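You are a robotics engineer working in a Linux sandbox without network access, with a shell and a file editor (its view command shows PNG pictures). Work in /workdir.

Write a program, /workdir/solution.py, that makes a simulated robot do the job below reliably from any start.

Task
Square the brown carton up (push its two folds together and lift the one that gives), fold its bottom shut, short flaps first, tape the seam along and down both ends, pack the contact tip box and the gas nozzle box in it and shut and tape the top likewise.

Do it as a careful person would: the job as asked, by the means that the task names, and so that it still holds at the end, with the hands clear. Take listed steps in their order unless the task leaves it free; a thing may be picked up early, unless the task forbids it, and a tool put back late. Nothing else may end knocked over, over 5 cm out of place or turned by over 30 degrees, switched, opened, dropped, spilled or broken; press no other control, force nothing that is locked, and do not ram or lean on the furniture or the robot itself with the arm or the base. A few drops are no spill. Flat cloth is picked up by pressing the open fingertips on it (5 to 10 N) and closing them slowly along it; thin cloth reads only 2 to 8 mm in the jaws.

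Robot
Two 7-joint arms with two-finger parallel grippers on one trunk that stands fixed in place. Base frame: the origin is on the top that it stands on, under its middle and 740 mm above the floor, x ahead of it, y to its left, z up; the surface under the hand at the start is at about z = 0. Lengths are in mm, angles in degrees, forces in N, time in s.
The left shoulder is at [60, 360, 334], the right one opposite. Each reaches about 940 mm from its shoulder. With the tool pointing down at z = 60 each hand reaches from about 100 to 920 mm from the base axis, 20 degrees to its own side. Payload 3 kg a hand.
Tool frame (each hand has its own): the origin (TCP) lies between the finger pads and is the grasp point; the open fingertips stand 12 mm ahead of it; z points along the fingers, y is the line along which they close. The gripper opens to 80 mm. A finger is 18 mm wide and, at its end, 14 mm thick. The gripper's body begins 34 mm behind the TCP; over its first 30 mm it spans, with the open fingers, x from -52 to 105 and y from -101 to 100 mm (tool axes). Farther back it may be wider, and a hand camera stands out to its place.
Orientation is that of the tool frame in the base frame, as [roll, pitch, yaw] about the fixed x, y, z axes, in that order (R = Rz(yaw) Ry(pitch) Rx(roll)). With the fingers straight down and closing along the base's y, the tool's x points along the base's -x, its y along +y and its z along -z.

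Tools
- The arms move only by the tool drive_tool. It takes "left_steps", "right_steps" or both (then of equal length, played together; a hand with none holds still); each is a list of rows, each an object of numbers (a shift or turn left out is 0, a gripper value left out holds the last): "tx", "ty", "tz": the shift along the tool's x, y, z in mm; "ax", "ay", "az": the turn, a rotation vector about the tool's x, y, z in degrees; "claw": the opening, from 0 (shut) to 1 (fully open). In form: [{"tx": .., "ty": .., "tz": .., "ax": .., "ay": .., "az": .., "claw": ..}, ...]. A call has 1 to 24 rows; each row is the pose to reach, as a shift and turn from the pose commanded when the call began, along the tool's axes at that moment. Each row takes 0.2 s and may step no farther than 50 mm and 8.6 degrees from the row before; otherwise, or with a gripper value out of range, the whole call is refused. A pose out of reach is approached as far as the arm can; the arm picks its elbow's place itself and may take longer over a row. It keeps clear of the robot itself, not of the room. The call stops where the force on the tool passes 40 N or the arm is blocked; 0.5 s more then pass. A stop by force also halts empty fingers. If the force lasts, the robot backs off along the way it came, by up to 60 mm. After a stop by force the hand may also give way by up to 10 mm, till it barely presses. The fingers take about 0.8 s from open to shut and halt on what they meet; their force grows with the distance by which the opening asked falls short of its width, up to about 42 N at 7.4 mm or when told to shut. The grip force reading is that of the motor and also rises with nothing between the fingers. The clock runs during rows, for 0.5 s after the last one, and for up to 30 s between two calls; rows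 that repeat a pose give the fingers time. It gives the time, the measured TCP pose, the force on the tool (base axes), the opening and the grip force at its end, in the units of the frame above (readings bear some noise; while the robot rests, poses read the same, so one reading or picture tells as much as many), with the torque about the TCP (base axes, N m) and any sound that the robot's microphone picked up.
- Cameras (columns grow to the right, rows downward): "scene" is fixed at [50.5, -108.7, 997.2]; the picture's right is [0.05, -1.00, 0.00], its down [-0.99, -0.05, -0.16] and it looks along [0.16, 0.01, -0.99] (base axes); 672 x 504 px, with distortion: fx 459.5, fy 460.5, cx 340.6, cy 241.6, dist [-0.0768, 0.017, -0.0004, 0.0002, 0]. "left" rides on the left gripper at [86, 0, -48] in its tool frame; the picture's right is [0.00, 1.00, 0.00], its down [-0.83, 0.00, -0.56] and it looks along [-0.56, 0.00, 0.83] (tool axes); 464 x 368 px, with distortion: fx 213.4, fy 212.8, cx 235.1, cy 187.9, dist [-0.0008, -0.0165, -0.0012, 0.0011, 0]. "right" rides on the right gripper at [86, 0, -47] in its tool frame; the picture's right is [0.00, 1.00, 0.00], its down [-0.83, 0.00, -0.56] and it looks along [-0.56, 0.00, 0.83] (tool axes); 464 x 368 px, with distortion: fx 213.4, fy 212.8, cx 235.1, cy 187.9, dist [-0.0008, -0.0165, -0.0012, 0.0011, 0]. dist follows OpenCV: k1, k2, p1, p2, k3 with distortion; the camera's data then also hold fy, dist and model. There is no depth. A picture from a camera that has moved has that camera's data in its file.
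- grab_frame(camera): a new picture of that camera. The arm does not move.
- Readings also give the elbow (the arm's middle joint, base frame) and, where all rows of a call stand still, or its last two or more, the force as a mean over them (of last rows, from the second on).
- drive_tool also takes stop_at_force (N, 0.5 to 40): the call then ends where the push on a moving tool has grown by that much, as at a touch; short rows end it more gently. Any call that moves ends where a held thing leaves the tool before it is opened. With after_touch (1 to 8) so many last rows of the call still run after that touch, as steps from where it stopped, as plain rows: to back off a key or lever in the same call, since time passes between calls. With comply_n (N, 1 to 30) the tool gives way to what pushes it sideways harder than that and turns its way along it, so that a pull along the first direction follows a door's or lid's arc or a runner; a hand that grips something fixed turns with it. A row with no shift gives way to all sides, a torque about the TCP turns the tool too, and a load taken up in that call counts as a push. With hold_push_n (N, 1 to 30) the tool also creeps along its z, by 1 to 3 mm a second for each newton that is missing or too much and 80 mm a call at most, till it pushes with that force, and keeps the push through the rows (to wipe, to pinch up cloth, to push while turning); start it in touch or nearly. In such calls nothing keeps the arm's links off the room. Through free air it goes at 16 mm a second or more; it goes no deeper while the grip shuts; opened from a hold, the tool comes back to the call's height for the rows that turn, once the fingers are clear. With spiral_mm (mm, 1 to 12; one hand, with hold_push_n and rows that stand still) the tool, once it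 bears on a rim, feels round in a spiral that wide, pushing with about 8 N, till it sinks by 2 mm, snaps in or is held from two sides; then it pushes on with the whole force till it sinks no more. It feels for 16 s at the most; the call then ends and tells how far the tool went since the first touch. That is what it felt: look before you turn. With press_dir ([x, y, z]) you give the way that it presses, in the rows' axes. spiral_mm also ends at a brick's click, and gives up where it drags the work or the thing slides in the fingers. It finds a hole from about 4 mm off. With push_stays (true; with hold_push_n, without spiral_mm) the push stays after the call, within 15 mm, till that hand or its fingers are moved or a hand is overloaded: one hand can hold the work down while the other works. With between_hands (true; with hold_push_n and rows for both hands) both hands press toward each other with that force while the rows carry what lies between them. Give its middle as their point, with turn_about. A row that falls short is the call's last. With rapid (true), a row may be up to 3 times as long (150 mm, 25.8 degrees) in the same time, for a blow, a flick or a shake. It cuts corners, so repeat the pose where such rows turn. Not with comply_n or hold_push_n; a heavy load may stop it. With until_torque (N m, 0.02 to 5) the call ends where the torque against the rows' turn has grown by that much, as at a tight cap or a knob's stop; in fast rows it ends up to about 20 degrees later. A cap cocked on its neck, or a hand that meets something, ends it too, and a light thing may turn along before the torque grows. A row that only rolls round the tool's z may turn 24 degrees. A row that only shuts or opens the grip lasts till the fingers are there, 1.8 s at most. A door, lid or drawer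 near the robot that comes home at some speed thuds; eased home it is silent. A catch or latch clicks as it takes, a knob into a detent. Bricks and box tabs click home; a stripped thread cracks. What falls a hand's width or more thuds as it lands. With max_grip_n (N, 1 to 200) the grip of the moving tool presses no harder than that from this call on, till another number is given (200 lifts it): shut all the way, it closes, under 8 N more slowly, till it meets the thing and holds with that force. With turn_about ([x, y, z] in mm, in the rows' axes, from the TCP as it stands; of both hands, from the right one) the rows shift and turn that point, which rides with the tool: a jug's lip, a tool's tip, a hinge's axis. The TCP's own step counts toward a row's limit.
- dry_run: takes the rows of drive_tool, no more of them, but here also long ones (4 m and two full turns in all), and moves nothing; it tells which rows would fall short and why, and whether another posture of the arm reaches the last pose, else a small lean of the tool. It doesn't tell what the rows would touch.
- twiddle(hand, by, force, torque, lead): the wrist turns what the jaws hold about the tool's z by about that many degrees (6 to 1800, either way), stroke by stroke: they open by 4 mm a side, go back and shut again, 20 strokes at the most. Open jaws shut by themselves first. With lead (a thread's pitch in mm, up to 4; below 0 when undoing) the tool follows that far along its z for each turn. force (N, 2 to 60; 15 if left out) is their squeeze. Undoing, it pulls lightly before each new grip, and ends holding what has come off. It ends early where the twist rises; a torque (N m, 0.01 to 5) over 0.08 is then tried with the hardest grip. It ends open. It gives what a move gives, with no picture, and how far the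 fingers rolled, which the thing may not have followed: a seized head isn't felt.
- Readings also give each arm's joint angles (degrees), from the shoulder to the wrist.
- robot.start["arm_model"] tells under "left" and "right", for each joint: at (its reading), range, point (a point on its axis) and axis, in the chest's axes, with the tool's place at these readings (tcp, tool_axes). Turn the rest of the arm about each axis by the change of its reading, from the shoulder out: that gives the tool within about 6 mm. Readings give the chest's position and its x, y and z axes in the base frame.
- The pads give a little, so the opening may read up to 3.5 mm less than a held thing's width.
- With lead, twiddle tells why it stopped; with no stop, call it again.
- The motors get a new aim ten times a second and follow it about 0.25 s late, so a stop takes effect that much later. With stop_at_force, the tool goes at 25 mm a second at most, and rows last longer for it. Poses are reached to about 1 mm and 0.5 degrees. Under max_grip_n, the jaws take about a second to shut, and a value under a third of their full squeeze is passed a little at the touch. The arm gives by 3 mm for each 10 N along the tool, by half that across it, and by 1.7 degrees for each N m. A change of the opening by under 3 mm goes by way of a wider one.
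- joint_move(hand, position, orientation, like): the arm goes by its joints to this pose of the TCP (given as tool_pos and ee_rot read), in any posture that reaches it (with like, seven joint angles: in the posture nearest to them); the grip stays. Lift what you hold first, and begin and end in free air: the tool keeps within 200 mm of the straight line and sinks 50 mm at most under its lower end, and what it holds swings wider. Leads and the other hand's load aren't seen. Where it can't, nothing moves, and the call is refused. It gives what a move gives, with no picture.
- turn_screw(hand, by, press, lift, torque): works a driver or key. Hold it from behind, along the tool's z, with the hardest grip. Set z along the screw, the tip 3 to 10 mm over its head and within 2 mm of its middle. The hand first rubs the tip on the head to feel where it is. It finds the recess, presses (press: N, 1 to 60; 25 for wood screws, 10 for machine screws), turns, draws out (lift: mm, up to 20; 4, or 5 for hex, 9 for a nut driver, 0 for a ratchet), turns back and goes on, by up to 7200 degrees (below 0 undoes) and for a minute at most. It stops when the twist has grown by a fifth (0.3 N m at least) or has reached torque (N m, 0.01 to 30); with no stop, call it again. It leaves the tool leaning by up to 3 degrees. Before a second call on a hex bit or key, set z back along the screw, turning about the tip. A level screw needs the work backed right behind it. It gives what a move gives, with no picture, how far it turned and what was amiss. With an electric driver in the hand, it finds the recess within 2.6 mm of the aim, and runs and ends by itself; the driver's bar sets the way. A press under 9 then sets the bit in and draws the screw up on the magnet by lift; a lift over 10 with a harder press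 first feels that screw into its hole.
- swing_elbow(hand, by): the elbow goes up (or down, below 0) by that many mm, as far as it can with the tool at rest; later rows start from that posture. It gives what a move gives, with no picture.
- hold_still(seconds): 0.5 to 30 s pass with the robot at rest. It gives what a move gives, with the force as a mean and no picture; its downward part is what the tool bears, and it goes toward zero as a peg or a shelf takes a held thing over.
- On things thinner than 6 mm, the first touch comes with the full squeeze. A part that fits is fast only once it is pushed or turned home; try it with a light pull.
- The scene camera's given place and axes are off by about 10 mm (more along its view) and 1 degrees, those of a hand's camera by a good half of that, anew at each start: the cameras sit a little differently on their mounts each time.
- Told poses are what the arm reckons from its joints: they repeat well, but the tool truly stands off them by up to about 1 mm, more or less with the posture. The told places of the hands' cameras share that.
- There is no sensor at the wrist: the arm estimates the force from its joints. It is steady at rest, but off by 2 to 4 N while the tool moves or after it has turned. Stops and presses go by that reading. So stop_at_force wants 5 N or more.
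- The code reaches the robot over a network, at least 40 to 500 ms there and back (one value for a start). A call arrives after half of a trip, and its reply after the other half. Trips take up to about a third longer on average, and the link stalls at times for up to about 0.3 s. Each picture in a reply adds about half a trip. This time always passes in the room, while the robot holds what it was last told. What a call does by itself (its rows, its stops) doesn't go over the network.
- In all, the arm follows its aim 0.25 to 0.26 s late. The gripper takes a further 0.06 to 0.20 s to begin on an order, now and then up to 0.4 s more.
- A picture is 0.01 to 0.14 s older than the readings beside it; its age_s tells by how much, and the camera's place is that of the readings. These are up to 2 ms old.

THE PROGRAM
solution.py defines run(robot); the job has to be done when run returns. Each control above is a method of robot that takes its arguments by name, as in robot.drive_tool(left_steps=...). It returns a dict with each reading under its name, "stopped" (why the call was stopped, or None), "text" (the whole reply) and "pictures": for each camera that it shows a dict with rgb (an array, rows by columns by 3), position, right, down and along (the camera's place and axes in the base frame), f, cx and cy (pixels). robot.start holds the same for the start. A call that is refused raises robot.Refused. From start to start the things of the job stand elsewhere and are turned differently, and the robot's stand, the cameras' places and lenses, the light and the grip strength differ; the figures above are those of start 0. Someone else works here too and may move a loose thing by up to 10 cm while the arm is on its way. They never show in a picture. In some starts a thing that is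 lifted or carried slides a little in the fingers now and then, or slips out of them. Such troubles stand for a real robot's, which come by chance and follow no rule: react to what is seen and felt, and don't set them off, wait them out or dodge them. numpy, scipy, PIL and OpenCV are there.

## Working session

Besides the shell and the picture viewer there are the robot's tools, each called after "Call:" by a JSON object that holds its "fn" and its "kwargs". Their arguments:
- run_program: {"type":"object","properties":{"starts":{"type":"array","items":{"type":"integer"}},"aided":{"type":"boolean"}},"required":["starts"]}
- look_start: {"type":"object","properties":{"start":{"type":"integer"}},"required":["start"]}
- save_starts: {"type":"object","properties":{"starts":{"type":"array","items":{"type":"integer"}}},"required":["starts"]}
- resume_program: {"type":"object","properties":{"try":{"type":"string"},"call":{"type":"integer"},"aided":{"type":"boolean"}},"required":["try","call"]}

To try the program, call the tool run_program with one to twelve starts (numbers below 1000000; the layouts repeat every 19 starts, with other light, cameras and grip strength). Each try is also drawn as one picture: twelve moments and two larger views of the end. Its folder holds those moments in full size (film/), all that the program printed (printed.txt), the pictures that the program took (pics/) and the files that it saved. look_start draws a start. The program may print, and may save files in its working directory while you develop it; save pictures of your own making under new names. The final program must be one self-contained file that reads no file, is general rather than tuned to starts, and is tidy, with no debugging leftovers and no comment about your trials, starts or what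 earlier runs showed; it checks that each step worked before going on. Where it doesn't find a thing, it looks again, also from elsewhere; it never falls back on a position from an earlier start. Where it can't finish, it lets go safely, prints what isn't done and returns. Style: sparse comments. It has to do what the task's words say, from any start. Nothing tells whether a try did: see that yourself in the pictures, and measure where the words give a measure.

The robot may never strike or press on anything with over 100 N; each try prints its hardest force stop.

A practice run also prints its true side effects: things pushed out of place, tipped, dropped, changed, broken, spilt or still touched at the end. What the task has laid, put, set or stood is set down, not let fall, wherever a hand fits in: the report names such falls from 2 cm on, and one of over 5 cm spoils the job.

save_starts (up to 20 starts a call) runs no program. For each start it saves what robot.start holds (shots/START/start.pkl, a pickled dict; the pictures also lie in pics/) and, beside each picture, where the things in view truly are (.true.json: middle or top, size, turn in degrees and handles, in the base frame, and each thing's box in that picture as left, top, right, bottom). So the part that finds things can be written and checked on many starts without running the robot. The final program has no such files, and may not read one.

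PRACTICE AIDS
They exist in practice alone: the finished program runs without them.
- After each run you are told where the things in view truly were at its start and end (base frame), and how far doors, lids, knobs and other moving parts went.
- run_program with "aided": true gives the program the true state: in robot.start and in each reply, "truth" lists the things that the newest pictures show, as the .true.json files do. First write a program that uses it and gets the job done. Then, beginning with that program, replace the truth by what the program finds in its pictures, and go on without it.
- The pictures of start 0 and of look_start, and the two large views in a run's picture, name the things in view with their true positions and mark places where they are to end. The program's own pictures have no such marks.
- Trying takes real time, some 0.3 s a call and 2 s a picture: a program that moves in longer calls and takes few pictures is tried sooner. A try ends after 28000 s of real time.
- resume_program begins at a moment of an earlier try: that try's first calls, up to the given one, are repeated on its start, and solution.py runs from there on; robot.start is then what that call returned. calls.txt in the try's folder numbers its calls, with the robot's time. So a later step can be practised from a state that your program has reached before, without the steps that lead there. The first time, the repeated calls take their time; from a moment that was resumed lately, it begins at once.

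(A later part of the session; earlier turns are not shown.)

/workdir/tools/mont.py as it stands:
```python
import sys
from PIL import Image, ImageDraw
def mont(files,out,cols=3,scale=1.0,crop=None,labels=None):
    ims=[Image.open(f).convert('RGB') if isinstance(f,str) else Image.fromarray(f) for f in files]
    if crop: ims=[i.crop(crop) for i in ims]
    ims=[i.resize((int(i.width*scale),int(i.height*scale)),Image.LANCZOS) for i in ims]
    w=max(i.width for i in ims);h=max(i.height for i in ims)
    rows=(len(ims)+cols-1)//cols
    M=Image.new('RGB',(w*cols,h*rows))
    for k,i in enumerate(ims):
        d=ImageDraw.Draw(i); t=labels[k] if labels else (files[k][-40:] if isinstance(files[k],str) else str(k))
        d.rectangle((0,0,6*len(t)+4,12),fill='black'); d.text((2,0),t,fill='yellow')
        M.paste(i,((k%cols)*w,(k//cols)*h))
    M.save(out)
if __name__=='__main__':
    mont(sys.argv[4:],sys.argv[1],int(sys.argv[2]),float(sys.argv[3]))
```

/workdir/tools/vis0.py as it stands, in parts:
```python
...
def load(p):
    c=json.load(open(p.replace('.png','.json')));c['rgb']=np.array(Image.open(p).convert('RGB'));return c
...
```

```bash
cd /workdir; cat src/a_motion.py; cat src/b_arms.py; cat tools/dev.py
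```

```text
import numpy as np
import cv2
from scipy.optimize import least_squares
from scipy.spatial.transform import Rotation

inv = np.linalg.inv
ARMS = ('left', 'right')
SIDE = {'left': 1, 'right': -1}
OTHER = {'left': 'right', 'right': 'left'}


class Trouble(Exception):
    pass


# ---------------------------------------------------------------- poses

def tr(x=0, y=0, z=0):
    T = np.eye(4)
    T[:3, 3] = x if np.ndim(x) else (x, y, z)
    return T


def rot(vec):
    T = np.eye(4)
    T[:3, :3] = Rotation.from_rotvec(vec, degrees=True).as_matrix()
    return T


def rx(a):
    return rot([a, 0, 0])


def ry(a):
    return rot([0, a, 0])


def rz(a):
    return rot([0, 0, a])


def sin(a):
    return np.sin(np.radians(a))


def cos(a):
    return np.cos(np.radians(a))


def wrap(a, period=360):
    return (a + period / 2) % period - period / 2


def heading(T):
    return np.degrees(np.arctan2(T[1, 0], T[0, 0]))


def place(x, y, yaw):
    return tr(x, y, 0) @ rz(yaw)


def carry(T, points):
    return np.asarray(points, float) @ T[:3, :3].T + T[:3, 3]


def down(p, yaw, tilt=0, at=(0, 0, 0)):
    """Fingers down, camera facing yaw, hand leaning that way by tilt, tool point `at` on p."""
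    return tr(p) @ rz(yaw) @ ry(180 + tilt) @ tr(-np.array(at, float))


def turn_of(T):
    return Rotation.from_matrix(T[:3, :3]).as_rotvec(degrees=True)


def gap(A, B):
    return np.linalg.norm(A[:3, 3] - B[:3, 3]), np.linalg.norm(turn_of(inv(A) @ B))


def mix(A, B, s):
    T = A @ rot(turn_of(inv(A) @ B) * s)
    T[:3, 3] = A[:3, 3] + (B[:3, 3] - A[:3, 3]) * s
    return T


def rows_of(ways, step, turn):
    """Cuts the arms' waypoint lists into synchronous rows; the first waypoint is left out."""
    n = max(map(len, ways.values()))
    ways = {a: w + w[-1:] * (n - len(w)) for a, w in ways.items()}
    rows = {a: [] for a in ways}
    for i in range(n - 1):
        gaps = [gap(w[i], w[i + 1]) for w in ways.values()]
        m = 1 + int(max(max(d / step, t / turn) for d, t in gaps) - 1e-6)
        for a, w in ways.items():
            rows[a] += [mix(w[i], w[i + 1], k / m) for k in range(1, m + 1)]
    return rows


# ---------------------------------------------------------------- kinematics

LOW = np.array([-164, -99, -164, 6, -164, -33, -209.])
HIGH = np.array([164, 99, 164, 174, 164, 179, 119.])
LINKS = ((0, 334, 0), (0, 0, -1), (0, 316, 1), (82.5, 0, 1), (-82.5, 384, -1), (0, 0, 1), (88, 0, 1))
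FLANGE = tr(0, 0, 207) @ rz(180)


def shoulder(arm):
    return np.array([60, 360 * SIDE[arm], 334.])


def senses(arm):
    m = -SIDE[arm]
    return np.array([m, 1, m, -1, m, -1, m])


def frames(arm, Q):
    """The seven joint frames and the tool frame, for any stack of joint readings."""
    q = np.radians(Q) * senses(arm) + [0, 0, 0, 0, 0, np.pi, 0]
    T, out = tr(60, 360 * SIDE[arm], 0), []
    for i, (a, d, sa) in enumerate(LINKS):
        c, s, ca = np.cos(q[..., i]), np.sin(q[..., i]), 1 - abs(sa)
        A = np.zeros(q.shape[:-1] + (4, 4))
        A[..., 0, 0], A[..., 0, 1], A[..., 0, 3] = c, -s, a
        A[..., 1, 0], A[..., 1, 1], A[..., 1, 2], A[..., 1, 3] = s * ca, c * ca, -sa, -d * sa
        A[..., 2, 0], A[..., 2, 1], A[..., 2, 2], A[..., 2, 3] = s * sa, c * sa, ca, d * ca
        A[..., 3, 3] = 1
        T = T @ A
        out.append(T)
    return np.stack(out + [T @ FLANGE], -3)


def postures(arm, T, step=6):
    """All joint solutions for a tool pose, sampled over the last joint."""
    m = -SIDE[arm]
    t = np.radians(np.arange(LOW[6] + 3, HIGH[6], step) * m)
    z7 = T[:3, 2]
    x6 = np.outer(np.sin(t), T[:3, 1]) - np.outer(np.cos(t), T[:3, 0])
    D = shoulder(arm) - (T[:3, 3] - 207 * z7 - 88 * x6)
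    upper, fore = np.hypot(316, 82.5), np.hypot(384, 82.5)
    out = []
    with np.errstate(invalid='ignore', divide='ignore'):
        inner = np.arccos((upper ** 2 + fore ** 2 - (D * D).sum(1)) / (2 * upper * fore))
        q4 = np.pi + np.arctan2(82.5, 316) + np.arctan2(82.5, 384) - inner
        c4, s4 = np.cos(q4)[:, None], np.sin(q4)[:, None]
        u, w = 82.5 - 82.5 * c4 + 316 * s4, 384 + 316 * c4 + 82.5 * s4
        dx, dy = (D * x6).sum(1), -D @ z7
        for wrist in (1, -1):
            q6 = np.arctan2(dx, dy) + wrist * np.arccos(-w[:, 0] / np.hypot(dx, dy))
            c6, s6 = np.cos(q6)[:, None], np.sin(q6)[:, None]
            z5, x5 = s6 * x6 - c6 * z7, c6 * x6 + s6 * z7
            x4 = (D + w * z5) / u
            q5 = np.arctan2(-(x4 * np.cross(z5, x5)).sum(1), (x4 * x5).sum(1))
            z3, x3 = c4 * z5 - s4 * x4, c4 * x4 + s4 * z5
            for lean in (1, -1):
                q1 = np.arctan2(lean * z3[:, 1], lean * z3[:, 0])
                q2 = lean * np.arccos(np.clip(z3[:, 2], -1, 1))
                z2 = np.stack([-np.sin(q1), np.cos(q1), 0 * q1], 1)
                q3 = np.arctan2((x3 * z2).sum(1), (x3 * np.cross(z2, z3)).sum(1))
                j6 = (1.5 * np.pi - q6) % (2 * np.pi) - np.pi / 2
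                out.append(np.degrees(np.stack([q1 * m, q2, q3 * m, q4, q5 * m, j6, t * m], 1)))
    Q = np.concatenate(out)
    return Q[((Q >= LOW) & (Q <= HIGH)).all(1)]


def track(arm, Q, path):
    """How the joints follow a tool path from each posture in Q: (postures, rows, 7)."""
    Q, out = np.array(Q, float, ndmin=2), []
    for T in path:
        for _ in range(2):
            F = frames(arm, Q)
            axes = F[:, :7, :3, 2] * senses(arm)[:, None]
            Jt = np.concatenate([np.cross(axes, F[:, 7:, :3, 3] - F[:, :7, :3, 3]) / 1000, axes], -1)
            miss = Rotation.from_matrix(T[:3, :3] @ np.swapaxes(F[:, 7, :3, :3], 1, 2)).as_rotvec()
            e = np.c_[(T[:3, 3] - F[:, 7, :3, 3]) / 1000, miss]
            step = Jt @ np.linalg.solve(np.swapaxes(Jt, 1, 2) @ Jt + 1e-5 * np.eye(6), e[..., None])
            Q = Q + np.degrees(step[..., 0])
        out.append(Q)
    return np.stack(out, 1)


def leeway(Q):
    return np.minimum(Q - LOW, HIGH - Q).min(-1)


# Spheres on the links: frame, centre, radius. Those from HAND on make up the gripper.
BALLS = np.array(
    [(2, 0, 0, -230, 62), (2, 0, 0, -160, 62), (2, 0, 0, -90, 62), (2, 30, 20, -30, 62), (3, 0, 0, -40, 60),
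     (3, 0, 0, 40, 60), (3, -60, 60, 10, 60), (4, 0, 0, -280, 60), (4, 0, 10, -220, 58), (4, 0, 55, -165, 40),
     (4, 0, 80, -110, 36), (4, 0, 90, -55, 38), (4, 0, 75, 0, 52), (5, 0, 0, 0, 52), (5, 45, 0, 5, 50),
     (6, 0, 0, -36, 48), (6, 0, 0, 10, 50), (6, 0, 0, 60, 46), (7, 0, 0, -112, 42), (7, -58, 0, -124, 30)]
    + [(7, 0, y, -62, 31) for y in (-72, -36, 0, 36, 72)]
    + [(7, -38, 0, -62, 21), (7, 90, 0, -58, 20), (7, 55, 0, -84, 14), (7, 0, 47, -6, 18), (7, 0, -47, -6, 18)], float)
HAND = 18


def balls(arm, Q, load=()):
    B = np.vstack([BALLS] + [(7, *b) for b in load])
    F = frames(arm, Q)[..., B[:, 0].astype(int), :3, :]
    return np.einsum('...ij,...j->...i', F, np.c_[B[:, 1:4], np.ones(len(B))]), B[:, 4]


def to_segment(C, a, b):
    a = np.array(a, float)
    d = np.array(b) - a
    t = np.clip((C - a) @ d / (d @ d + 1e-9), 0, 1)
    return np.linalg.norm(C - a - t[..., None] * d, axis=-1)


def to_box(C, T, half):
    q = np.abs((C - T[:3, 3]) @ T[:3, :3]) - half
    return np.linalg.norm(np.maximum(q, 0), axis=-1) + np.minimum(q.max(-1), 0)


def apart(C, R, D, S):
    """Least distance between two sets of spheres."""
    d2 = (C * C).sum(-1)[..., :, None] + (D * D).sum(-1)[..., None, :] - 2 * C @ np.swapaxes(D, -1, -2)
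    return (np.sqrt(np.maximum(d2, 0)) - R[:, None] - S).min((-1, -2))
# ---------------------------------------------------------------- moving

class Arms:
    """Plans and makes the moves. `room` and `things` are the boxes to keep clear of."""

    def __init__(self, robot):
        self.robot, self.now = robot, robot.start
        self.aim = {a: self.pose(a) for a in ARMS}
        self.load = {a: [] for a in ARMS}
        self.room, self.things = {}, {}
        self.bounds = np.array([[-300, -700], [740, 700.]])
        self.rng = np.random.default_rng(0)

    def pose(self, arm):
        T = tr(self.now[arm + '_tool_pos'])
        T[:3, :3] = Rotation.from_euler('xyz', self.now[arm + '_ee_rot'], degrees=True).as_matrix()
        return T

    def joints(self, arm):
        return np.array(self.now[arm + '_joint angles'], float)

    def force(self, arm):
        return np.array(self.now[arm + '_ft_force'], float)

    def width(self, arm):
        return self.now[arm + '_grip_width']

    def lag(self, arm):
        """How far the tool is held back from its aim (base axes)."""
        return self.pose(arm)[:3, 3] - self.aim[arm][:3, 3]

    def clearance(self, arm, Q, working=False, other=True):
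        """Least distance to everything else; a working hand may touch the table and the things."""
        C, R = balls(arm, Q, self.load[arm])
        n = HAND if working else len(R)
        sh, across = shoulder(arm), shoulder(OTHER[arm])
        d = np.minimum(to_segment(C, across * [1, 1, 0], across) - 85, to_segment(C, (0, 0, 0), (0, 0, 100)) - 50)
        d = np.minimum(d, to_segment(C, (0, 0, 100), (-250, 0, 1000)) - 25)
        d = np.minimum(d, np.minimum(C[..., :2] - self.bounds[0], self.bounds[1] - C[..., :2]).min(-1))
        for box in self.room.values():
            d = np.minimum(d, to_box(C, *box))
        d[..., 9:] = np.minimum(d[..., 9:], to_segment(C[..., 9:, :], sh * [1, 1, 0], sh) - 70)
        d[..., :n] = np.minimum(d[..., :n], C[..., :n, 2])
        for box in self.things.values():
            d[..., :n] = np.minimum(d[..., :n], to_box(C[..., :n, :], *box))
        d = np.minimum((d - R).min(-1), apart(C[..., 13:, :], R[13:], C[..., :3, :], R[:3]))
        if other:
            d = np.minimum(d, apart(C, R, *balls(OTHER[arm], self.joints(OTHER[arm]), self.load[OTHER[arm]])))
        return d

    def merit(self, arm, P, other):
        """Worst of joint leeway (degrees) and clearance (in 2 mm) along tracked paths."""
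        jump = np.abs(np.diff(P, axis=1, prepend=P[:, :1])).max((1, 2))
        return np.minimum(np.minimum(leeway(P).min(1), 35 - jump), self.clearance(arm, P, True, other).min(1) / 2)

    def options(self, arm, path, other):
        """Joint paths along a tool path, the best first."""
        Q = postures(arm, path[0])
        if len(Q):
            Q = Q[(leeway(Q) > 1) & (self.clearance(arm, Q, True, other) > -20)]
        q = self.joints(arm)
        d, t = gap(self.aim[arm], path[0])
        if d < 400 and t < 120:
            lead = track(arm, q, rows_of({arm: [self.aim[arm], path[0]]}, 30, 8)[arm])
            if leeway(lead).min() > 1:
                Q = np.vstack([Q, lead[:, -1]])
        if not len(Q):
            return np.zeros(0), np.zeros((0, len(path), 7))
        P = track(arm, Q, path)
        merit = self.merit(arm, P, other)
        value = np.minimum(merit, 12 + merit / 10) - np.abs(P[:, 0] - q).max(1) / 90
        order = np.argsort(-value)[:40]
        return value[order] + 1, P[order]

    def choose(self, ways):
        """The postures from which the arms can best follow these ways together, and their worth."""
        rows = rows_of({a: w[:1] + w for a, w in ways.items()}, 30, 9)
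        found = {a: self.options(a, rows[a], len(ways) == 1) for a in ways}
        if not all(len(v) for v, _ in found.values()):
            return -99, None
        if len(ways) == 1:
            (arm, (value, P)), = found.items()
            return value[0], {arm: P[0]}
        (lv, LP), (rv, RP) = found['left'], found['right']
        (LC, LR), (RC, RR) = balls('left', LP, self.load['left']), balls('right', RP, self.load['right'])
        best = (-99, 0, 0)
        for i in range(len(lv)):
            if lv[i] + 3 < best[0]:
                break
            room = apart(LC[i], LR, RC, RR).min(1) / 2 + 2
            value = np.minimum(np.minimum(rv, lv[i]), room) + (np.minimum(rv, 14) + min(lv[i], 14)) / 10
            best = max(best, (value.max(), i, value.argmax()))
        return best[0] - 1, {'left': LP[best[1]], 'right': RP[best[2]]}

    def free(self, arm, A, B, ends):
        """Whether the straight joint moves from A to B stay clear; less is asked near the two ends."""
        A, B = np.broadcast_arrays(np.array(A, ndmin=2), np.array(B, ndmin=2))
        n = int(np.abs(A - B).max() / 5) + 2
        L = A[:, None] + (B - A)[:, None] * np.linspace(0, 1, n)[:, None]
        need = np.full(L.shape[:2], 30.)
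        for q, have in ends:
            need = np.minimum(need, have - 3 + np.abs(L - q).max(-1) / 2)
        return (self.clearance(arm, L) >= need).all(1)

    def route(self, arm, goal):
        start = self.joints(arm)
        ends = [(q, self.clearance(arm, q)) for q in (start, goal)]
        if self.free(arm, start, goal, ends)[0]:
            return [start, goal]
        weight = np.array([1, 1.5, 1, 1.5, .5, .5, .3])
        trees = [[[start]], [[goal]]]
        for spread in (20, 35, 35, 50, 50, 70, 70, 70):
            for tree in trees:
                roots = [tree[i * (i % 3 > 0)] for i in self.rng.integers(len(tree), size=120)]
                A = np.array([r[-1] for r in roots])
                B = np.clip(A + self.rng.uniform(-1, 1, A.shape) * spread / weight.clip(.6), LOW + 8, HIGH - 8)
                tree += [r + [b] for r, b, ok in zip(roots, B, self.free(arm, A, B, ends)) if ok]
            tips = [np.array([r[-1] for r in tree]) for tree in trees]
            cost = [np.array([np.linalg.norm(np.diff(r, axis=0) * weight, axis=1).sum() for r in t]) for t in trees]
            total = cost[0][:, None] + cost[1] + np.linalg.norm((tips[0][:, None] - tips[1]) * weight, axis=-1)
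            total *= self.rng.uniform(1, 1 + spread / 100, total.shape)
            I, J = np.unravel_index(np.argsort(total, axis=None)[:150], total.shape)
            ok = self.free(arm, tips[0][I], tips[1][J], ends)
            if ok.any():
                way, short = trees[0][I[ok.argmax()]] + trees[1][J[ok.argmax()]][::-1], [start]
                while len(way) > 1:
                    seen = self.free(arm, way[0], way[1:], ends)
                    way = way[1 + max(np.flatnonzero(seen), default=0):]
                    short.append(way[0])
                return short
        return None

    def swing(self, arm, A, B):
        """One straight joint move, in pieces that keep the tool near its straight line."""
        P = frames(arm, A + (B - A) * np.linspace(0, 1, 12)[:, None])[:, 7]
        p = P[:, :3, 3]
        if to_segment(p, p[0], p[-1]).max() > 150 or min(p[0, 2], p[-1, 2]) - p[:, 2].min() > 35:
            self.swing(arm, A, (A + B) / 2)
            return self.swing(arm, (A + B) / 2, B)
        angles = Rotation.from_matrix(P[-1, :3, :3]).as_euler('xyz', degrees=True)
        self.now = self.robot.joint_move(hand=arm, position=p[-1].tolist(), orientation=angles.tolist(),
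                                         like=B.tolist())
        self.aim[arm] = P[-1] if gap(P[-1], self.pose(arm))[0] < 4 else self.pose(arm)

    def reach(self, arm, goal):
        """Takes the arm to a posture through free air."""
        for _ in range(4):
            if np.abs(self.joints(arm) - goal).max() < 1:
                return True
            way = self.route(arm, goal)
            if way is None:
                return False
            try:
                for B in way[1:]:
                    self.swing(arm, self.joints(arm), B)
                    if self.now['stopped']:
                        raise Trouble(f'the {arm} arm ran into something')
                    if np.abs(self.joints(arm) - B).max() > 15:
                        break
                else:
                    return True
            except self.robot.Refused:
                continue
        return False

    def enter(self, least=0, **ways):
        """Brings the arms to the start of these ways, in postures that can follow them to the end."""
        worth, plan = self.choose(ways)
        if worth < least:
            raise Trouble('the arms cannot follow the planned move')
        todo = list(plan)
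        for arm in todo + todo[:1]:
            if arm in todo and self.reach(arm, plan[arm][0]):
                todo.remove(arm)
        if todo:
            raise Trouble(f'no free way for the {todo[0]} arm')

    def drive(self, step=40, turn=8, claw=None, dwell=0, **more):
        """Drives left= and/or right= through their waypoints; False if stopped on the way."""
        ways = {a: more.pop(a) for a in ARMS if a in more}
        rows = rows_of({a: [self.aim[a]] + (w if isinstance(w, list) else [w]) for a, w in ways.items()}, step, turn)
        rows = {a: r + r[-1:] * dwell for a, r in rows.items()}
        for i in range(0, max(map(len, rows.values())), 24):
            steps = {}
            for a, r in rows.items():
                moves = [inv(self.aim[a]) @ T for T in r[i:i + 24]]
                grip = {} if claw is None else {'claw': claw / 80}
                steps[a + '_steps'] = [dict(zip(('tx', 'ty', 'tz', 'ax', 'ay', 'az'),
                                                np.r_[D[:3, 3], turn_of(D)].tolist()), **grip) for D in moves]
            self.now = self.robot.drive_tool(**steps, **more)
            for a, r in rows.items():
                self.aim[a] = r[i:i + 24][-1]
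            if self.now['stopped'] or any(gap(self.pose(a), self.aim[a])[0] > 20 for a in rows):
                self.aim.update({a: self.pose(a) for a in rows})
                return False
        return True

    def grip(self, arm, width, **more):
        self.drive(claw=width, **{arm: self.aim[arm]}, **more)
        return self.width(arm)
"""dev harness: loads src/*.py into one namespace, adds logging and truth"""
import sys,glob,os,time,threading,pickle
for _f in sorted(glob.glob('/workdir/src/[a-z]_*.py')): exec(compile(open(_f).read(),_f,'exec'))
np.set_printoptions(precision=1,suppress=True,linewidth=200)
def guard(sec):
    def bite(): print('WATCHDOG',flush=True);os._exit(3)
    t=threading.Timer(sec,bite);t.daemon=True;t.start()
def log(s,arms,tag=''):
    r=s.now
    for a in arms:
        print(f"{r['time']:.0f} {tag}{a[0]} p{np.round(r[a+'_tool_pos']).astype(int)} lag{s.lag(a)} {gap(s.pose(a),s.aim[a])[1]:.1f}d F{np.round(s.force(a)).astype(int)} w{s.width(a):.0f} q{np.round(s.joints(a)).astype(int)}",(r['stopped'] or '')[:95],*[f'{k}:{v}' for k,v in r.items() if not k.startswith(('left','right','chest','time','text','stop','truth','pictures'))])
def patch():
    d0=Arms.drive;s0=Arms.swing;c0=Arms.choose
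    def drive(s,*a,**k):
        ok=d0(s,*a,**k);log(s,[x for x in ARMS if x in k],'' if ok else 'FAIL ');return ok
    def swing(s,arm,A,B):
        try:s0(s,arm,A,B)
        except s.robot.Refused as e:print('REFUSED',B.round(),e);raise
        if np.abs(s.joints(arm)-B).max()>8 or s.now['stopped']:log(s,[arm],f'swing want{B.round()} ')
    def choose(s,ways):
        t=time.time();w,P=c0(s,ways)
        print('  choose %.0f'%w,*([] if P is None else [f"{a[0]}{p[0].round().astype(int)} m{leeway(p).min():.0f} c{s.clearance(a,p,True,len(P)==1).min():.0f}" for a,p in P.items()]),'%.1fs'%(time.time()-t));return w,P
    Arms.drive,Arms.swing,Arms.choose=drive,swing,choose
class Truth:
    def __init__(s,robot):s.robot=robot;s.t={}
    def __call__(s,*cams,show=True):
        new={}
        for c in cams or('scene',):
            r=s.robot.grab_frame(camera=c)
            new.update({t['name'].replace('brown carton','c').replace(' flap','').replace('bottom','bot'):t for t in r.get('truth',[])})
        s.t=new
        if show:
            o=[f"{n[2:]}={t['now']:.0f}" for n,t in sorted(new.items()) if 'now' in t and(abs(t['now'])>.6) and n not in('c back wall','c right wall')]
            K=s.K()
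            if K is not None:o.append(f"K{K[:3,3].round()} x{K[:3,0].round(2).tolist()} y{K[:3,1].round(2).tolist()}")
            o+=[str(t) for n,t in new.items() if 'tape' in n and 'gun' not in n]
            print('   T:','; '.join(o))
        return new
    def K(s):
        """square carton's frame (centre of the walls) from the parts in view"""
        M={'c':(0,0,-72),'c back wall':(0,0,72),'c left wall':(-102,0,0),'c right wall':(102,0,0)};A=[];B=[]
        for n,p in M.items():
            if n in s.t:A.append(p);B.append(s.t[n]['centre'])
        for w,p in(('front',(0,45.5,-72)),('back',(0,45.5,72)),('left',(-102,41.5,0)),('right',(102,41.5,0))):
            for e,k in(('top',1),('bot',-1)):
                if f'c {w} {e}' in s.t:A.append(np.array(p)*[1,k,1]);B.append(s.t[f'c {w} {e}']['pivot'])
        if len(A)<3:return None
        A=np.array(A,float);B=np.array(B,float);R=Rotation.align_vectors(B-B.mean(0),A-A.mean(0))[0].as_matrix()
        T=np.eye(4);T[:3,:3]=R;T[:3,3]=B.mean(0)-R@A.mean(0);return T
class Fake:
    """kinematic stand-in for the robot"""
    class Refused(Exception):pass
    def __init__(s,n=7):
        s.start=pickle.load(open(f'/workdir/shots/{n}/start.pkl','rb'));s.q={a:np.array(s.start[a+'_joint angles'],float) for a in ARMS};s.t=0;s.w={a:80 for a in ARMS}
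        s.T={a:frames(a,s.q[a])[7] for a in ARMS};s.start={**s.start,**s.out()}
    def out(s):
        r={'time':s.t,'stopped':None}
        for a in ARMS:
            T=frames(a,s.q[a])[7];r.update({a+'_tool_pos':T[:3,3],a+'_ee_rot':Rotation.from_matrix(T[:3,:3]).as_euler('xyz',degrees=True),a+'_joint angles':s.q[a],a+'_ft_force':[0,0,0],a+'_grip_width':s.w[a]})
        return r
    def joint_move(s,hand,position,orientation,like):
        s.t+=1.2+np.abs(s.q[hand]-like).max()/45;s.q[hand]=np.array(like);s.T[hand]=frames(hand,s.q[hand])[7];return s.out()
    def drive_tool(s,**k):
        for a in ARMS:
            rows=k.get(a+'_steps')
            if rows:
                path=[s.T[a]@tr(d['tx'],d['ty'],d['tz'])@rot([d['ax'],d['ay'],d['az']]) for d in rows];P=track(a,s.q[a],path)[0]
                if leeway(P).min()<1:print('!!! LIMIT',a,P[leeway(P).argmin()].round())
                s.q[a]=P[-1];s.T[a]=path[-1];n=len(rows)
                if 'claw' in rows[-1]:s.w[a]=rows[-1]['claw']*80
        s.t+=.7+.2*n;return s.out()
    def grab_frame(s,camera):return {}
    def hold_still(s,seconds):return s.out()
```

```bash
cd /workdir; cat solution.py; cat tools/vis0.py tools/last.py tools/lp.sh; cat runs/017_start7/printed.txt | head -60; ls runs; python3 -c "
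import json;d=json.load(open('shots/7/pics/000_scene.true.json')) if 0 else None
"; ls shots/7 shots/7/*
```

```text
import sys; sys.path.insert(0,'/workdir/tools')
from rob import *
def run(robot):
    guard(200);b=Bot(robot);b.v=False
    rng=np.random.default_rng(1);a='right'
    b.joint('left',down([450,450,300],0))
    q=np.array(b.r[a+'_joint angles']);n=0
    for _ in range(1500):
        if n>=14:break
        q1=q+rng.uniform(-1,1,7)*rng.choice([30,70,120])
        L=q+(q1-q)*np.linspace(0,1,20)[:,None]
        if margin(q1)<4 or clear(a,L,leaf=False).min()<20 or (balls(a,L)[...,2]-BR).min()<150 or balls(a,L)[...,1].max()>100:continue
        n+=1;P=frames(a,L)[:,7,:3,3];t0=b.r['time']
        T=frames(a,q1)[7]
        try:
            b.r=robot.joint_move(hand=a,position=T[:3,3].tolist(),orientation=Rot.from_matrix(T[:3,:3]).as_euler('xyz',degrees=True).tolist(),like=q1.tolist())
        except robot.Refused as e:
            print('refused',q1.round(),'off%.0f sink%.0f'%(seg(P,P[0],P[-1]).max(),min(P[0,2],P[-1,2])-P[:,2].min()),e);continue
        q0=q;q=np.array(b.r[a+'_joint angles'])
        print(q1.round().astype(int),'dev',(q-q1).round().astype(int),'span%.0f off%.0f sink%.0f t%.1f'%(np.abs(q1-q0).max(),seg(P,P[0],P[-1]).max(),min(P[0,2],P[-1,2])-P[:,2].min(),b.r['time']-t0),'fk%.1f %.2f'%gap(frames(a,q)[7],b.pose(a)))
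    print(b.r['text'])
import numpy as np, json, cv2
from PIL import Image
def load(p):
    c=json.load(open(p.replace('.png','.json')));c['rgb']=np.array(Image.open(p).convert('RGB'));return c
def project(c,P):
    P=np.asarray(P,float);d=P-np.array(c['position'])
    z=d@np.array(c['along']);x=d@np.array(c['right'])/z;y=d@np.array(c['down'])/z
    k1,k2,p1,p2,k3=c['dist'];r2=np.minimum(x*x+y*y,2.5);g=1+k1*r2+k2*r2*r2+k3*r2**3
    u=c['f']*(x*g+2*p1*x*y+p2*(r2+2*x*x))+c['cx'];v=c['fy']*(y*g+p1*(r2+2*y*y)+2*p2*x*y)+c['cy']
    return np.where(z>1,u,-1e4),np.where(z>1,v,-1e4)
def rect(c,T,xr,yr,s=4,grid=10):
    """plane T (4x4), columns x, rows -y"""
    xs=np.arange(xr[0],xr[1],1/s);ys=np.arange(yr[1],yr[0],-1/s);X,Y=np.meshgrid(xs,ys)
    P=T[:3,3]+X[...,None]*T[:3,0]+Y[...,None]*T[:3,1]
    u,v=project(c,P);im=cv2.remap(c['rgb'],u.astype('f4'),v.astype('f4'),cv2.INTER_CUBIC)
    if grid:
        o=im.copy()
        for x in range(int(np.ceil(xr[0]/grid))*grid,xr[1],grid):
            k=int((x-xr[0])*s);cv2.line(o,(k,0),(k,len(ys)),(255,255,255),1)
            if x%(2*grid)==0:cv2.putText(im,str(x),(k+1,len(ys)-4),0,.4,(255,255,0))
        for y in range(int(np.ceil(yr[0]/grid))*grid,yr[1],grid):
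            k=int((yr[1]-y)*s);cv2.line(o,(0,k),(len(xs),k),(255,255,255),1)
            if y%(2*grid)==0:cv2.putText(im,str(y),(2,k-1),0,.4,(255,255,0))
        im=cv2.addWeighted(im,.8,o,.2,0)
    return im
def plane(p,yaw):
    T=np.eye(4);a=np.radians(yaw);T[:2,:2]=[[np.cos(a),-np.sin(a)],[np.sin(a),np.cos(a)]];T[:3,3]=p;return T
#!/usr/bin/env python3
"""montage of a run's own pictures: last.py [run] [cols] [scale] [slice] [cam]"""
import sys,glob,os
sys.path.insert(0,'/workdir/tools')
from mont import mont
from PIL import Image
import numpy as np
a=sys.argv[1:]+['']*5
run=sorted(glob.glob('/workdir/runs/%s*'%('' if a[0] in('','-') else a[0])))[-1]
f=[x for x in sorted(glob.glob(run+'/pics/*.png'),key=lambda p:int(os.path.basename(p).split('_')[0])) if not os.path.basename(x).startswith('000') and a[4] in os.path.basename(x)]
if a[3]: f=eval('[f[i] for i in %s]'%a[3]) if a[3][0]=='[' else eval('f[%s]'%a[3])
ims=[Image.open(x).convert('RGB') for x in f];h=min(i.height for i in ims)
ims=[np.array(i.resize((i.width*h//i.height,h),Image.LANCZOS)) for i in ims]
mont(ims,'/workdir/v/a.png',int(a[1] or 3),float(a[2] or 1),labels=[os.path.basename(x)[:-4] for x in f]);print(run,len(f))
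#!/bin/bash
d=${1:-$(ls -d /workdir/runs/* | tail -1)}
sed -E -e 's/stops so far.*//' -e 's/\(the readings are from after the stop\); the commanded pose is now the measured one//' -e 's/; red tape gun@\[246.0, 475.0, 29.0\] yaw180.0 tilt0//' -e 's/c [a-z]+ (bot|top)=-?0; //g' -e 's/c inside@[^;]*; //' -e 's/c (back|right) wall=[0-9]+; //g' -e 's/\.0([],])/\1/g' $d/printed.txt
22.4  l p[342.4 195.1  33.1] err[-0.6  0.1 -0. ] 0.5d F[ 0.3 -1.3  2.4] M[0.0, 0.1, -0.13] w79.9 q[ 132  -36 -117  156  -82   40   -8] 
22.4  r p[ 282.5 -183.9   26.8] err[-0.5  0.2 -0.7] 0.3d F[ 0.6 -5.1 -1.2] M[0.53, 0.18, 0.13] w79.9 q[  18   22   33  154  116  -11 -149] 
23.9  l p[342.6 195.6  20.5] err[-0.4  0.6  0.4] 0.6d F[ 0.2 -1.5  2.8] M[0.06, -0.1, -0.18] w79.9 q[ 135  -38 -120  155  -86   40   -6] 
23.9  r p[ 283.  -183.9   14. ] err[0.  0.2 0. ] 0.2d F[ 0.6 -3.1 -1.2] M[0.39, 0.04, 0.16] w79.9 q[  32   22   20  154  116   -6 -147] 
25.7  r p[ 284.4 -172.8   13.2] err[-0.5 -0.5 -0.3] 0.3d F[ 1.8 -3.9 -0.7] M[0.48, 0.2, 0.09] w79.9 q[  30   24   23  152  115   -8 -146] 
27.3  l p[339.8 178.8  20.3] err[-0.6  0.6  0.2] 0.4d F[0.7 3.2 2.7] M[0.07, 0.19, -0.27] w79.9 q[ 138  -40 -120  154  -85   42   -4] 
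32.8  l p[338.9 169.3 136.5] err[0.1 0.7 1. ] 0.3d F[0.3 4.2 3.7] M[-0.09, -0.02, -0.12] w79.9 q[106 -36 -79 160 -60  52 -19] 
32.8  r p[ 292.8 -117.8   14.7] err[-1.  -1.7 -0.4] 0.7d F[-0.1 -8.8 -0.7] M[0.35, 0.05, -0.19] w79.9 q[  45   21    7  149  130    7 -159] 
36.0  l p[335.9 146.  154.3] err[0.7 0.5 0.9] 0.1d F[0.4 2.5 4.8] M[0.01, -0.1, -0.38] w79.9 q[109 -37 -76 158 -57  54 -18] 
36.0  r p[302.3 -61.6  25.9] err[-0.3 -1.1 -0.1] 0.3d F[-3.3 -8.3 -4.5] M[0.75, -0.11, -0.13] w79.9 q[  45   19    2  152  138   30 -170] 
   T: c back bot=0; c back top=0; c back wall=74; c front bot=0; c front top=0; c inside@[365.0, 65.0, 84.0] yaw81.0; c left bot=0; c left top=0; c left wall=106; c right bot=-0; c right top=-0; c right wall=106; c@[324.0, 63.0, 13.0] yaw81.0 tilt7; red tape gun@[246.0, 475.0, 29.0] yaw180.0 tilt0
38.1  l p[333.4 129.5 150.9] err[ 0.6 -0.7  1.8] 0.3d F[0.6 1.2 7.6] M[-0.14, -0.11, -0.09] w79.9 q[114 -35 -78 157 -55  52 -16] 
38.1  r p[299.8 -76.3  28.4] err[-0.2  0.  -0.6] 0.3d F[-0.6 -4.5 -4.9] M[0.48, 0.04, 0.05] w79.9 q[  45   17    2  154  137   31 -171] 
   T: c back bot=0; c back top=0; c back wall=70; c front bot=0; c front top=0; c inside@[364.0, 60.0, 79.0] yaw81.0; c left bot=0; c left top=0; c left wall=110; c right bot=-0; c right top=-0; c right wall=110; c@[324.0, 62.0, 7.0] yaw81.0 tilt3; red tape gun@[246.0, 475.0, 29.0] yaw180.0 tilt0
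41.5  r p[297.3 -93.5 201.2] err[-0.2 -0.9 -0.8] 0.3d F[-0.6 -7.3 -1.9] M[0.48, -0.09, 0.15] w79.9 q[ 24 -23  27 162  16  40 -45] 
   T: c back bot=0; c back top=0; c back wall=45; c front bot=0; c front top=0; c inside@[371.0, 98.0, 117.0] yaw81.0; c left bot=0; c left top=0; c left wall=135; c right bot=-0; c right top=-0; c right wall=135; c@[325.0, 63.0, 59.0] yaw81.0 tilt35; red tape gun@[246.0, 475.0, 29.0] yaw180.0 tilt0
43.9  r p[ 278.6 -210.8  201.9] err[-0.1  0.4 -0.1] 0.4d F[ 2.7 -3.5  0.5] M[0.42, 0.49, 0.06] w79.9 q[ -7 -59  54 174  51  63 -83] 
45.5  l p[328.5  99.5 143.3] err[ 0.4 -1.   2.2] 0.4d F[ 1.6 -2.5  5.6] M[0.03, -0.02, -0.21] w79.9 q[123 -31 -84 154 -54  50 -14] 
   T: c back bot=0; c back top=0; c back wall=64; c front bot=0; c front top=0; c inside@[362.0, 45.0, 74.0] yaw82.0; c left bot=0; c left top=0; c left wall=116; c right bot=-0; c right top=-0; c right wall=116; c@[323.0, 51.0, 2.0] yaw82.0 tilt0; red tape gun@[246.0, 475.0, 29.0] yaw180.0 tilt0
47.5  l p[323.7  70.5 121.3] err[ 0.5  0.4 -0.3] 0.3d F[0.4 1.7 2.9] M[-0.12, 0.03, -0.18] w79.9 q[139 -29 -96 150 -52  46 -11] 
   T: c back bot=0; c back top=0; c back wall=47; c front bot=0; c front top=0; c inside@[362.0, 51.0, 74.0] yaw82.0; c left bot=-0; c left top=-0; c left wall=133; c right bot=-0; c right top=-0; c right wall=133; c@[323.0, 56.0, 2.0] yaw82.0 tilt0; red tape gun@[246.0, 475.0, 29.0] yaw180.0 tilt0
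49.5  l p[322.5  55.4 116.5] err[ 4.2 16.2 31.9] 1.8d F[-0.3  0.   2.3] M[-0.06, 0.04, -0.12] w79.9 q[144 -28 -99 149 -54  44  -8] stopped in row 4 (left hand): the force on the tool passed its limit at 60 N (the readings are from after the stop); the commanded pose is now the measured one stops so far:1, the hardest at 60 N
   T: c back bot=0; c back top=0; c back wall=45; c front bot=0; c front top=0; c inside@[363.0, 42.0, 74.0] yaw82.0; c left bot=-0; c left top=-0; c left wall=135; c right bot=-0; c right top=2; c right wall=135; c@[324.0, 47.0, 2.0] yaw82.0 tilt0
51.1  l p[324.4  52.2 116.3] err[ 8.2 26.8 65.2] 1.9d F[0.3 0.1 6.3] M[0.04, 0.15, -0.26] w79.9 q[ 146  -27 -100  148  -54   44   -8] stopped in row 3 (left hand): the force on the tool passed its limit at 52 N (the readings are from after the stop); the commanded pose is now the measured one stops so far:2, the hardest at 60 N
   T: c back bot=0; c back top=0; c back wall=45; c front bot=0; c front top=0; c inside@[364.0, 37.0, 74.0] yaw82.0; c left bot=-0; c left top=-0; c left wall=135; c right bot=-0; c right top=2; c right wall=135; c@[325.0, 43.0, 2.0] yaw82.0 tilt0
   T: c back bot=0; c back top=0; c back wall=45; c front bot=0; c front top=0; c inside@[364.0, 37.0, 74.0] yaw82.0; c left bot=-0; c left top=-0; c left wall=135; c right bot=-0; c right top=2; c right wall=135; c@[325.0, 43.0, 2.0] yaw82.0 tilt0
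53.2  l p[323.7  46.9 116.6] err[ 5.4  7.7 22. ] 1.9d F[1.1 0.1 6. ] M[0.14, 0.06, -0.01] w79.9 q[ 147  -28 -101  148  -53   45   -7] stopped in row 3 (left hand): the force on the tool passed its limit at 47 N (the readings are from after the stop); the commanded pose is now the measured one stops so far:3, the hardest at 60 N
   T: c back bot=0; c back top=0; c back wall=45; c front bot=0; c front top=0; c inside@[363.0, 32.0, 74.0] yaw81.0; c left bot=-0; c left top=-0; c left wall=135; c right bot=-0; c right top=2; c right wall=135; c@[324.0, 38.0, 2.0] yaw81.0 tilt0
55.1  l p[323.6  71.  137.3] err[ 0.4  0.9 -1. ] 0.3d F[ 0.3 -2.   1.8] M[0.34, -0.03, -0.3] w79.9 q[133 -28 -89 151 -50  47 -13]  stops so far:3, the hardest at 60 N
   T: c back bot=0; c back top=0; c back wall=58; c front bot=0; c front top=0; c inside@[361.0, 31.0, 74.0] yaw81.0; c left bot=-0; c left top=-0; c left wall=122; c right bot=-0; c right top=2; c right wall=122; c@[322.0, 37.0, 2.0] yaw81.0 tilt0; red tape gun@[246.0, 475.0, 29.0] yaw180.0 tilt0
57.6  l p[329.9 111.9 168.7] err[ 0.1  0.2 -0.4] 0.1d F[-0.5 -1.2  0.7] M[0.13, 0.07, -0.17] w79.9 q[114 -34 -75 155 -51  55 -17]  stops so far:3, the hardest at 60 N
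   T: c back bot=0; c back top=0; c back wall=89; c front bot=0; c front top=0; c inside@[360.0, 25.0, 74.0] yaw81.0; c left bot=-0; c left top=-0; c left wall=91; c right bot=-0; c right top=2; c right wall=91; c@[321.0, 31.0, 2.0] yaw81.0 tilt0; red tape gun@[246.0, 475.0, 29.0] yaw180.0 tilt0
60.1  l p[337.6 159.8 183.3] err[ 0.3  0.8 -0.8] 0.1d F[-1.6 -1.9  0.7] M[0.23, -0.07, -0.25] w79.9 q[101 -42 -68 159 -54  60 -21]  stops so far:3, the hardest at 60 N
   T: c back bot=0; c back top=0; c back wall=89; c front bot=0; c front top=0; c inside@[360.0, 25.0, 74.0] yaw81.0; c left bot=-0; c left top=-0; c left wall=91; c right bot=-0; c right top=2; c right wall=91; c@[321.0, 31.0, 2.0] yaw81.0 tilt0; red tape gun@[246.0, 475.0, 29.0] yaw180.0 tilt0
71.1 wait l p[337.5 159.4 183.2] err[ 0.2  0.4 -0.9] 0.1d F[-1.7 -1.4  0.8] M[0.21, -0.11, -0.29] w79.9 q[101 -42 -68 158 -54  60 -21]  stops so far:3, the hardest at 60 N
71.1 wait r p[ 279.  -211.1  202.2] err[0.3 0.1 0.2] 0.4d F[ 1.6 -3.3  0.4] M[0.33, 0.4, 0.13] w79.9 q[ -7 -59  54 174  51  63 -83]  stops so far:3, the hardest at 60 N
   T: c back bot=0; c back top=0; c back wall=89; c front bot=0; c front top=0; c inside@[360.0, 25.0, 74.0] yaw81.0; c left bot=-0; c left top=-0; c left wall=91; c right bot=-0; c right top=2; c right wall=91; c@[321.0, 31.0, 2.0] yaw81.0 tilt0; red tape gun@[246.0, 475.0, 29.0] yaw180.0 tilt0
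002_start17
003_start17
004_start17
005_start17
006_start17
007_start9
008_start9
009_start9
010_start18
011_start7
012_start7
013_start7
014_start7
015_start7
016_start7
017_start7
018_start7
019_start7
020_start7
021_start7
022_start7
shots/7/start.pkl

shots/7:
pics
start.pkl

shots/7/pics:
000_left.json
000_left.png
000_left.true.json
000_right.json
000_right.png
000_right.true.json
000_scene.json
000_scene.png
000_scene.true.json
```

Call:
{"fn": "look_start", "kwargs": {"start": 7}}

```text
time: 0.0
left_tool_pos: [310.3, 430.0, 334.9]
left_ee_rot: [180.0, 0.0, -180.0]
left_ft_force: [0.0, 0.0, 0.0]
left_ft_torque: [0.0, 0.0, 0.0]
left_grip_width: 79.9
left_grasp_force: 0.1
left_joint angles: [7.0, -60.0, -19.6, 163.3, -17.5, 75.9, 1.3]
left_elbow: [-169.8, 416.0, 558.9]
right_tool_pos: [626.2, -13.0, 239.3]
right_ee_rot: [180.0, 0.1, -180.0]
right_ft_force: [0.0, 0.0, 0.0]
right_ft_torque: [0.0, 0.0, 0.0]
right_grip_width: 79.9
right_grasp_force: 0.0
right_joint angles: [26.4, 25.2, 5.9, 97.8, -3.0, 57.1, 33.4]
right_elbow: [242.9, -260.2, 584.9]
chest position: [0.0, -0.1, 334.1]
chest axes: [[1.0, -0.0002, 0.0], [0.0002, 1.0, 0.0], [0.0, 0.0, 1.0]]
pictures: runs/023_start7/pics/000_scene.png, runs/023_start7/pics/000_right.png, runs/023_start7/pics/000_left.png
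```

View /workdir/runs/023_start7/pics/000_scene.png

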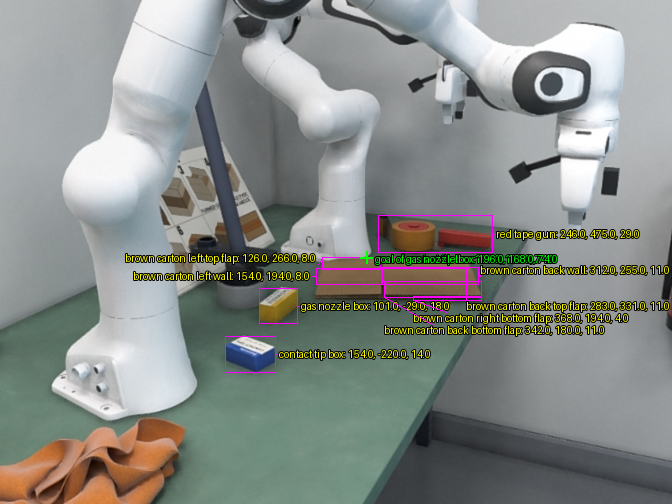

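```bash
cd /workdir; cat shots/7/pics/000_scene.true.json | python3 -c "
import json,sys
d=json.load(sys.stdin)
for k,v in d.items():
    if k!='things': print(k,v)
for t in d['things']: print(t)
"; ls runs/017_start7; ls runs/014_start7; cat runs/012_start7/calls.txt | head -12 | cut -c1-200; ls v | head -50
```

```text
time_s 0.0
{'name': 'contact tip box', 'centre': [154.0, -220.0, 14.0], 'size': [70.0, 45.0, 28.0], 'yaw': 167.0, 'tilt': 0, 'foot_top_z': [0.0, 28.0], 'box': [225, 336, 275, 372]}
{'name': 'brown carton inside', 'top': [196.0, 168.0, 74.0], 'size': [188.0, 128.0], 'yaw': 21.0}
{'name': 'gas nozzle box', 'centre': [101.0, -29.0, 18.0], 'size': [90.0, 35.0, 35.0], 'yaw': -88.0, 'tilt': 0, 'foot_top_z': [0.0, 35.0], 'box': [259, 288, 297, 323]}
{'name': 'red tape gun', 'centre': [246.0, 475.0, 29.0], 'size': [307.0, 125.0, 58.0], 'yaw': 180.0, 'tilt': 0, 'foot_top_z': [0.0, 58.0], 'handles': [[339.0, 492.0, 29.0]], 'box': [378, 215, 492, 252]}
{'name': 'brown carton back top flap', 'centre': [283.0, 331.0, 11.0], 'handles': [[273.0, 357.0, 11.0]], 'moves': 'turns', 'axis': [-0.93, -0.36, 0.0], 'pivot': [295.0, 298.0, 11.0], 'now': 0.0, 'shut_open': [90.0, 0.0], 'box': [383, 257, 469, 268]}
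{'name': 'brown carton back wall', 'centre': [312.0, 255.0, 11.0], 'moves': 'turns', 'axis': [0.36, -0.93, 0.0], 'pivot': [405.0, 292.0, 9.0], 'now': 178.0, 'shut_open': [90.0, 0.0], 'box': [381, 267, 478, 284]}
{'name': 'brown carton front top flap', 'centre': [152.0, 280.0, 2.0], 'handles': [[142.0, 306.0, 2.0]], 'moves': 'turns', 'axis': [0.93, 0.36, 0.0], 'pivot': [165.0, 247.0, 2.0], 'now': 0.0, 'shut_open': [90.0, 0.0]}
{'name': 'brown carton right bottom flap', 'centre': [368.0, 194.0, 4.0], 'handles': [[357.0, 161.0, 3.0]], 'moves': 'turns', 'axis': [-0.93, -0.36, -0.03], 'pivot': [355.0, 227.0, 4.0], 'now': -0.0, 'shut_open': [90.0, 0.0], 'box': [413, 296, 481, 300]}
{'name': 'brown carton left top flap', 'centre': [126.0, 266.0, 8.0], 'handles': [[116.0, 291.0, 8.0]], 'moves': 'turns', 'axis': [-0.93, -0.36, -0.03], 'pivot': [138.0, 233.0, 8.0], 'now': 0.0, 'shut_open': [90.0, 0.0], 'box': [322, 257, 380, 269]}
{'name': 'brown carton back bottom flap', 'centre': [342.0, 180.0, 11.0], 'handles': [[382.0, 166.0, 11.0]], 'moves': 'turns', 'axis': [0.93, 0.36, 0.0], 'pivot': [329.0, 213.0, 11.0], 'now': 0.0, 'shut_open': [90.0, 0.0], 'box': [384, 281, 481, 297]}
{'name': 'brown carton left wall', 'centre': [154.0, 194.0, 8.0], 'moves': 'turns', 'axis': [0.36, -0.93, 0.0], 'pivot': [219.0, 219.0, 9.0], 'now': 2.0, 'shut_open': [90.0, 0.0], 'box': [316, 268, 382, 284]}
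calls.txt
film
film.png
moves.pkl
pics
printed.txt
solution.py
calls.txt
film
film.png
moves.pkl
pics
printed.txt
solution.py
1 1.4 s drive_tool
2 4.4 s drive_tool
3 6.0 s drive_tool
4 7.3 s drive_tool
5 11.1 s drive_tool
6 12.6 s drive_tool
7 12.8 s grab_frame
8 17.5 s joint_move
9 20.7 s joint_move
10 23.2 s drive_tool
11 24.7 s drive_tool
12 26.3 s drive_tool
a.png
b.png
```

```bash
cd /workdir; cat runs/017_start7/solution.py; echo ------; cat runs/012_start7/solution.py; echo -----; cat runs/020_start7/solution.py
```

```text
import sys; sys.path.insert(0,'/workdir/tools')
from plan import *
def run(robot):
    b=Bot(robot)
    C=tr(302,-64,0)@rz(81)
    L=lambda x,z,t=0:C@tip([x,0,z],180,-t)
    R=lambda x,z,t=3:C@tip([x,0,z+18*np.sin(np.radians(t))],0,-t)
    b.go(left=[L(255,20,-8)],right=[R(-112,15)],v=30)
    b.go(left=[L(255,7,-8)],right=[R(-112,1.5)],v=4)
    b.go(right=R(-100,1),v=3)
    b.go(left=L(238,7,-8),v=5)
    l=[];r=[];S=120
    for th,e,t,z in((2,23,3,1),(6,22,3,1),(12,18,3,1),(20,12,3,1),(30,8,5,1),(45,6,10,1),(60,4,17,1),(72,3,24,1),(84,2,33,6),(96,2,38,11)):
        a=np.radians(th);s=np.sin(a);d=S*min(1,1-np.cos(a))
        l+=[L(d+98.5+140*np.cos(a)+2*s-e/2,2+139*s,-8)];r+=[R(d-100-3*s+e/2,z,t)]
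    b.go(left=l,right=r,v=6,w=2);b.pic('left')
    A=lambda th,dz=0:L(S+98.5+140*np.cos(np.radians(th)),dz+2+139*np.sin(np.radians(th)),-8)
    b.go(left=A(102,-2),right=R(S-118,14,38),v=4);b.pic('left')
    b.go(right=[R(S-135,30,35),R(S-140,190,0)],v=20);b.pic('left')
    b.go(right=R(S-260,190,0),v=20)
    for th in(115,130,150,165):
        b.go(left=A(th),v=8);b.pic('left')
    b.pic('scene')
    for th in(150,130,110,90):
        b.go(left=A(th,10+(150-th)/3),v=8);b.pic('left')
    b.wait(10)
    b.pic('scene')
------
import sys; sys.path.insert(0,'/workdir/tools')
from plan import *
def run(robot):
    b=Bot(robot)
    C=tr(302,-64,0)@rz(81)
    L=lambda x,z,t=0:C@tip([x,0,z],180,-t)
    R=lambda x,z,t=10:C@tip([x,0,z],0,-t)
    def at(phi,k=0):
        a=np.radians(phi);return L(100+(140-k)*np.cos(a)+4*np.sin(a),max(3,4+140*np.sin(a)-12))
    prep(b,'right',[R(-112,120),R(-112,3),R(-104,20,38)])
    prep(b,'left',[L(255,120),L(255,3)]+[at(p) for p in range(0,100,10)])
    b.go(left=[L(255,3)],right=[R(-112,3)],v=25)
    b.go(right=R(-100,3),v=3)
    for x in(243,240,238):
        b.go(left=L(x,3),v=3)
    b.pic('scene')
    for phi in(8,15,25):
        b.go(left=at(phi,3),v=4);b.pic('scene')
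    b.go(left=[at(p,1) for p in(30,35,40,45,50)],v=6);b.log(['right']);b.pic('scene')
-----
import sys; sys.path.insert(0,'/workdir/tools')
from plan import *
def run(robot):
    b=Bot(robot)
    C=tr(298,35,0)@rz(81)
    def Fp(ph,t,r=38,lift=0):
        a=np.radians(ph);h=2+lift+9*abs(np.sin(np.radians(ph-t)))
        return C@tip([70,-45.5-r*np.cos(a)-h*np.sin(a),146-r*np.sin(a)+h*np.cos(a)],-90,t,off=(0,0,12))
    H=lambda z:C@down([-88,0,z+12],0)
    b.go(left=Fp(0,10,lift=30),claw={'left':0},v=20)
    prep(b,'right',[H(200),H(140)],good=6)
    b.go(right=H(150),claw={'right':50},v=20);b.go(right=H(141),v=3);b.pic('scene')
    b.go(left=[Fp(0,10),Fp(20,20),Fp(45,30),Fp(70,40),Fp(90,50)],v=8);b.pic('scene')
    b.go(left=[Fp(90,50,lift=10),Fp(45,30,lift=15),Fp(20,20,lift=15)],v=15);b.pic('scene')
    b.go(left=[Fp(45,30),Fp(70,40),Fp(90,50)],v=8)
    for ph,t in((100,55),(110,60),(120,66),(130,72),(140,76)):
        ok=b.go(left=Fp(ph,t),v=4);b.pic('scene')
        if not ok:break
    b.go(left=[Fp(110,60,lift=5),Fp(90,50,lift=10),Fp(45,30,lift=15)],v=15);b.pic('scene')
```

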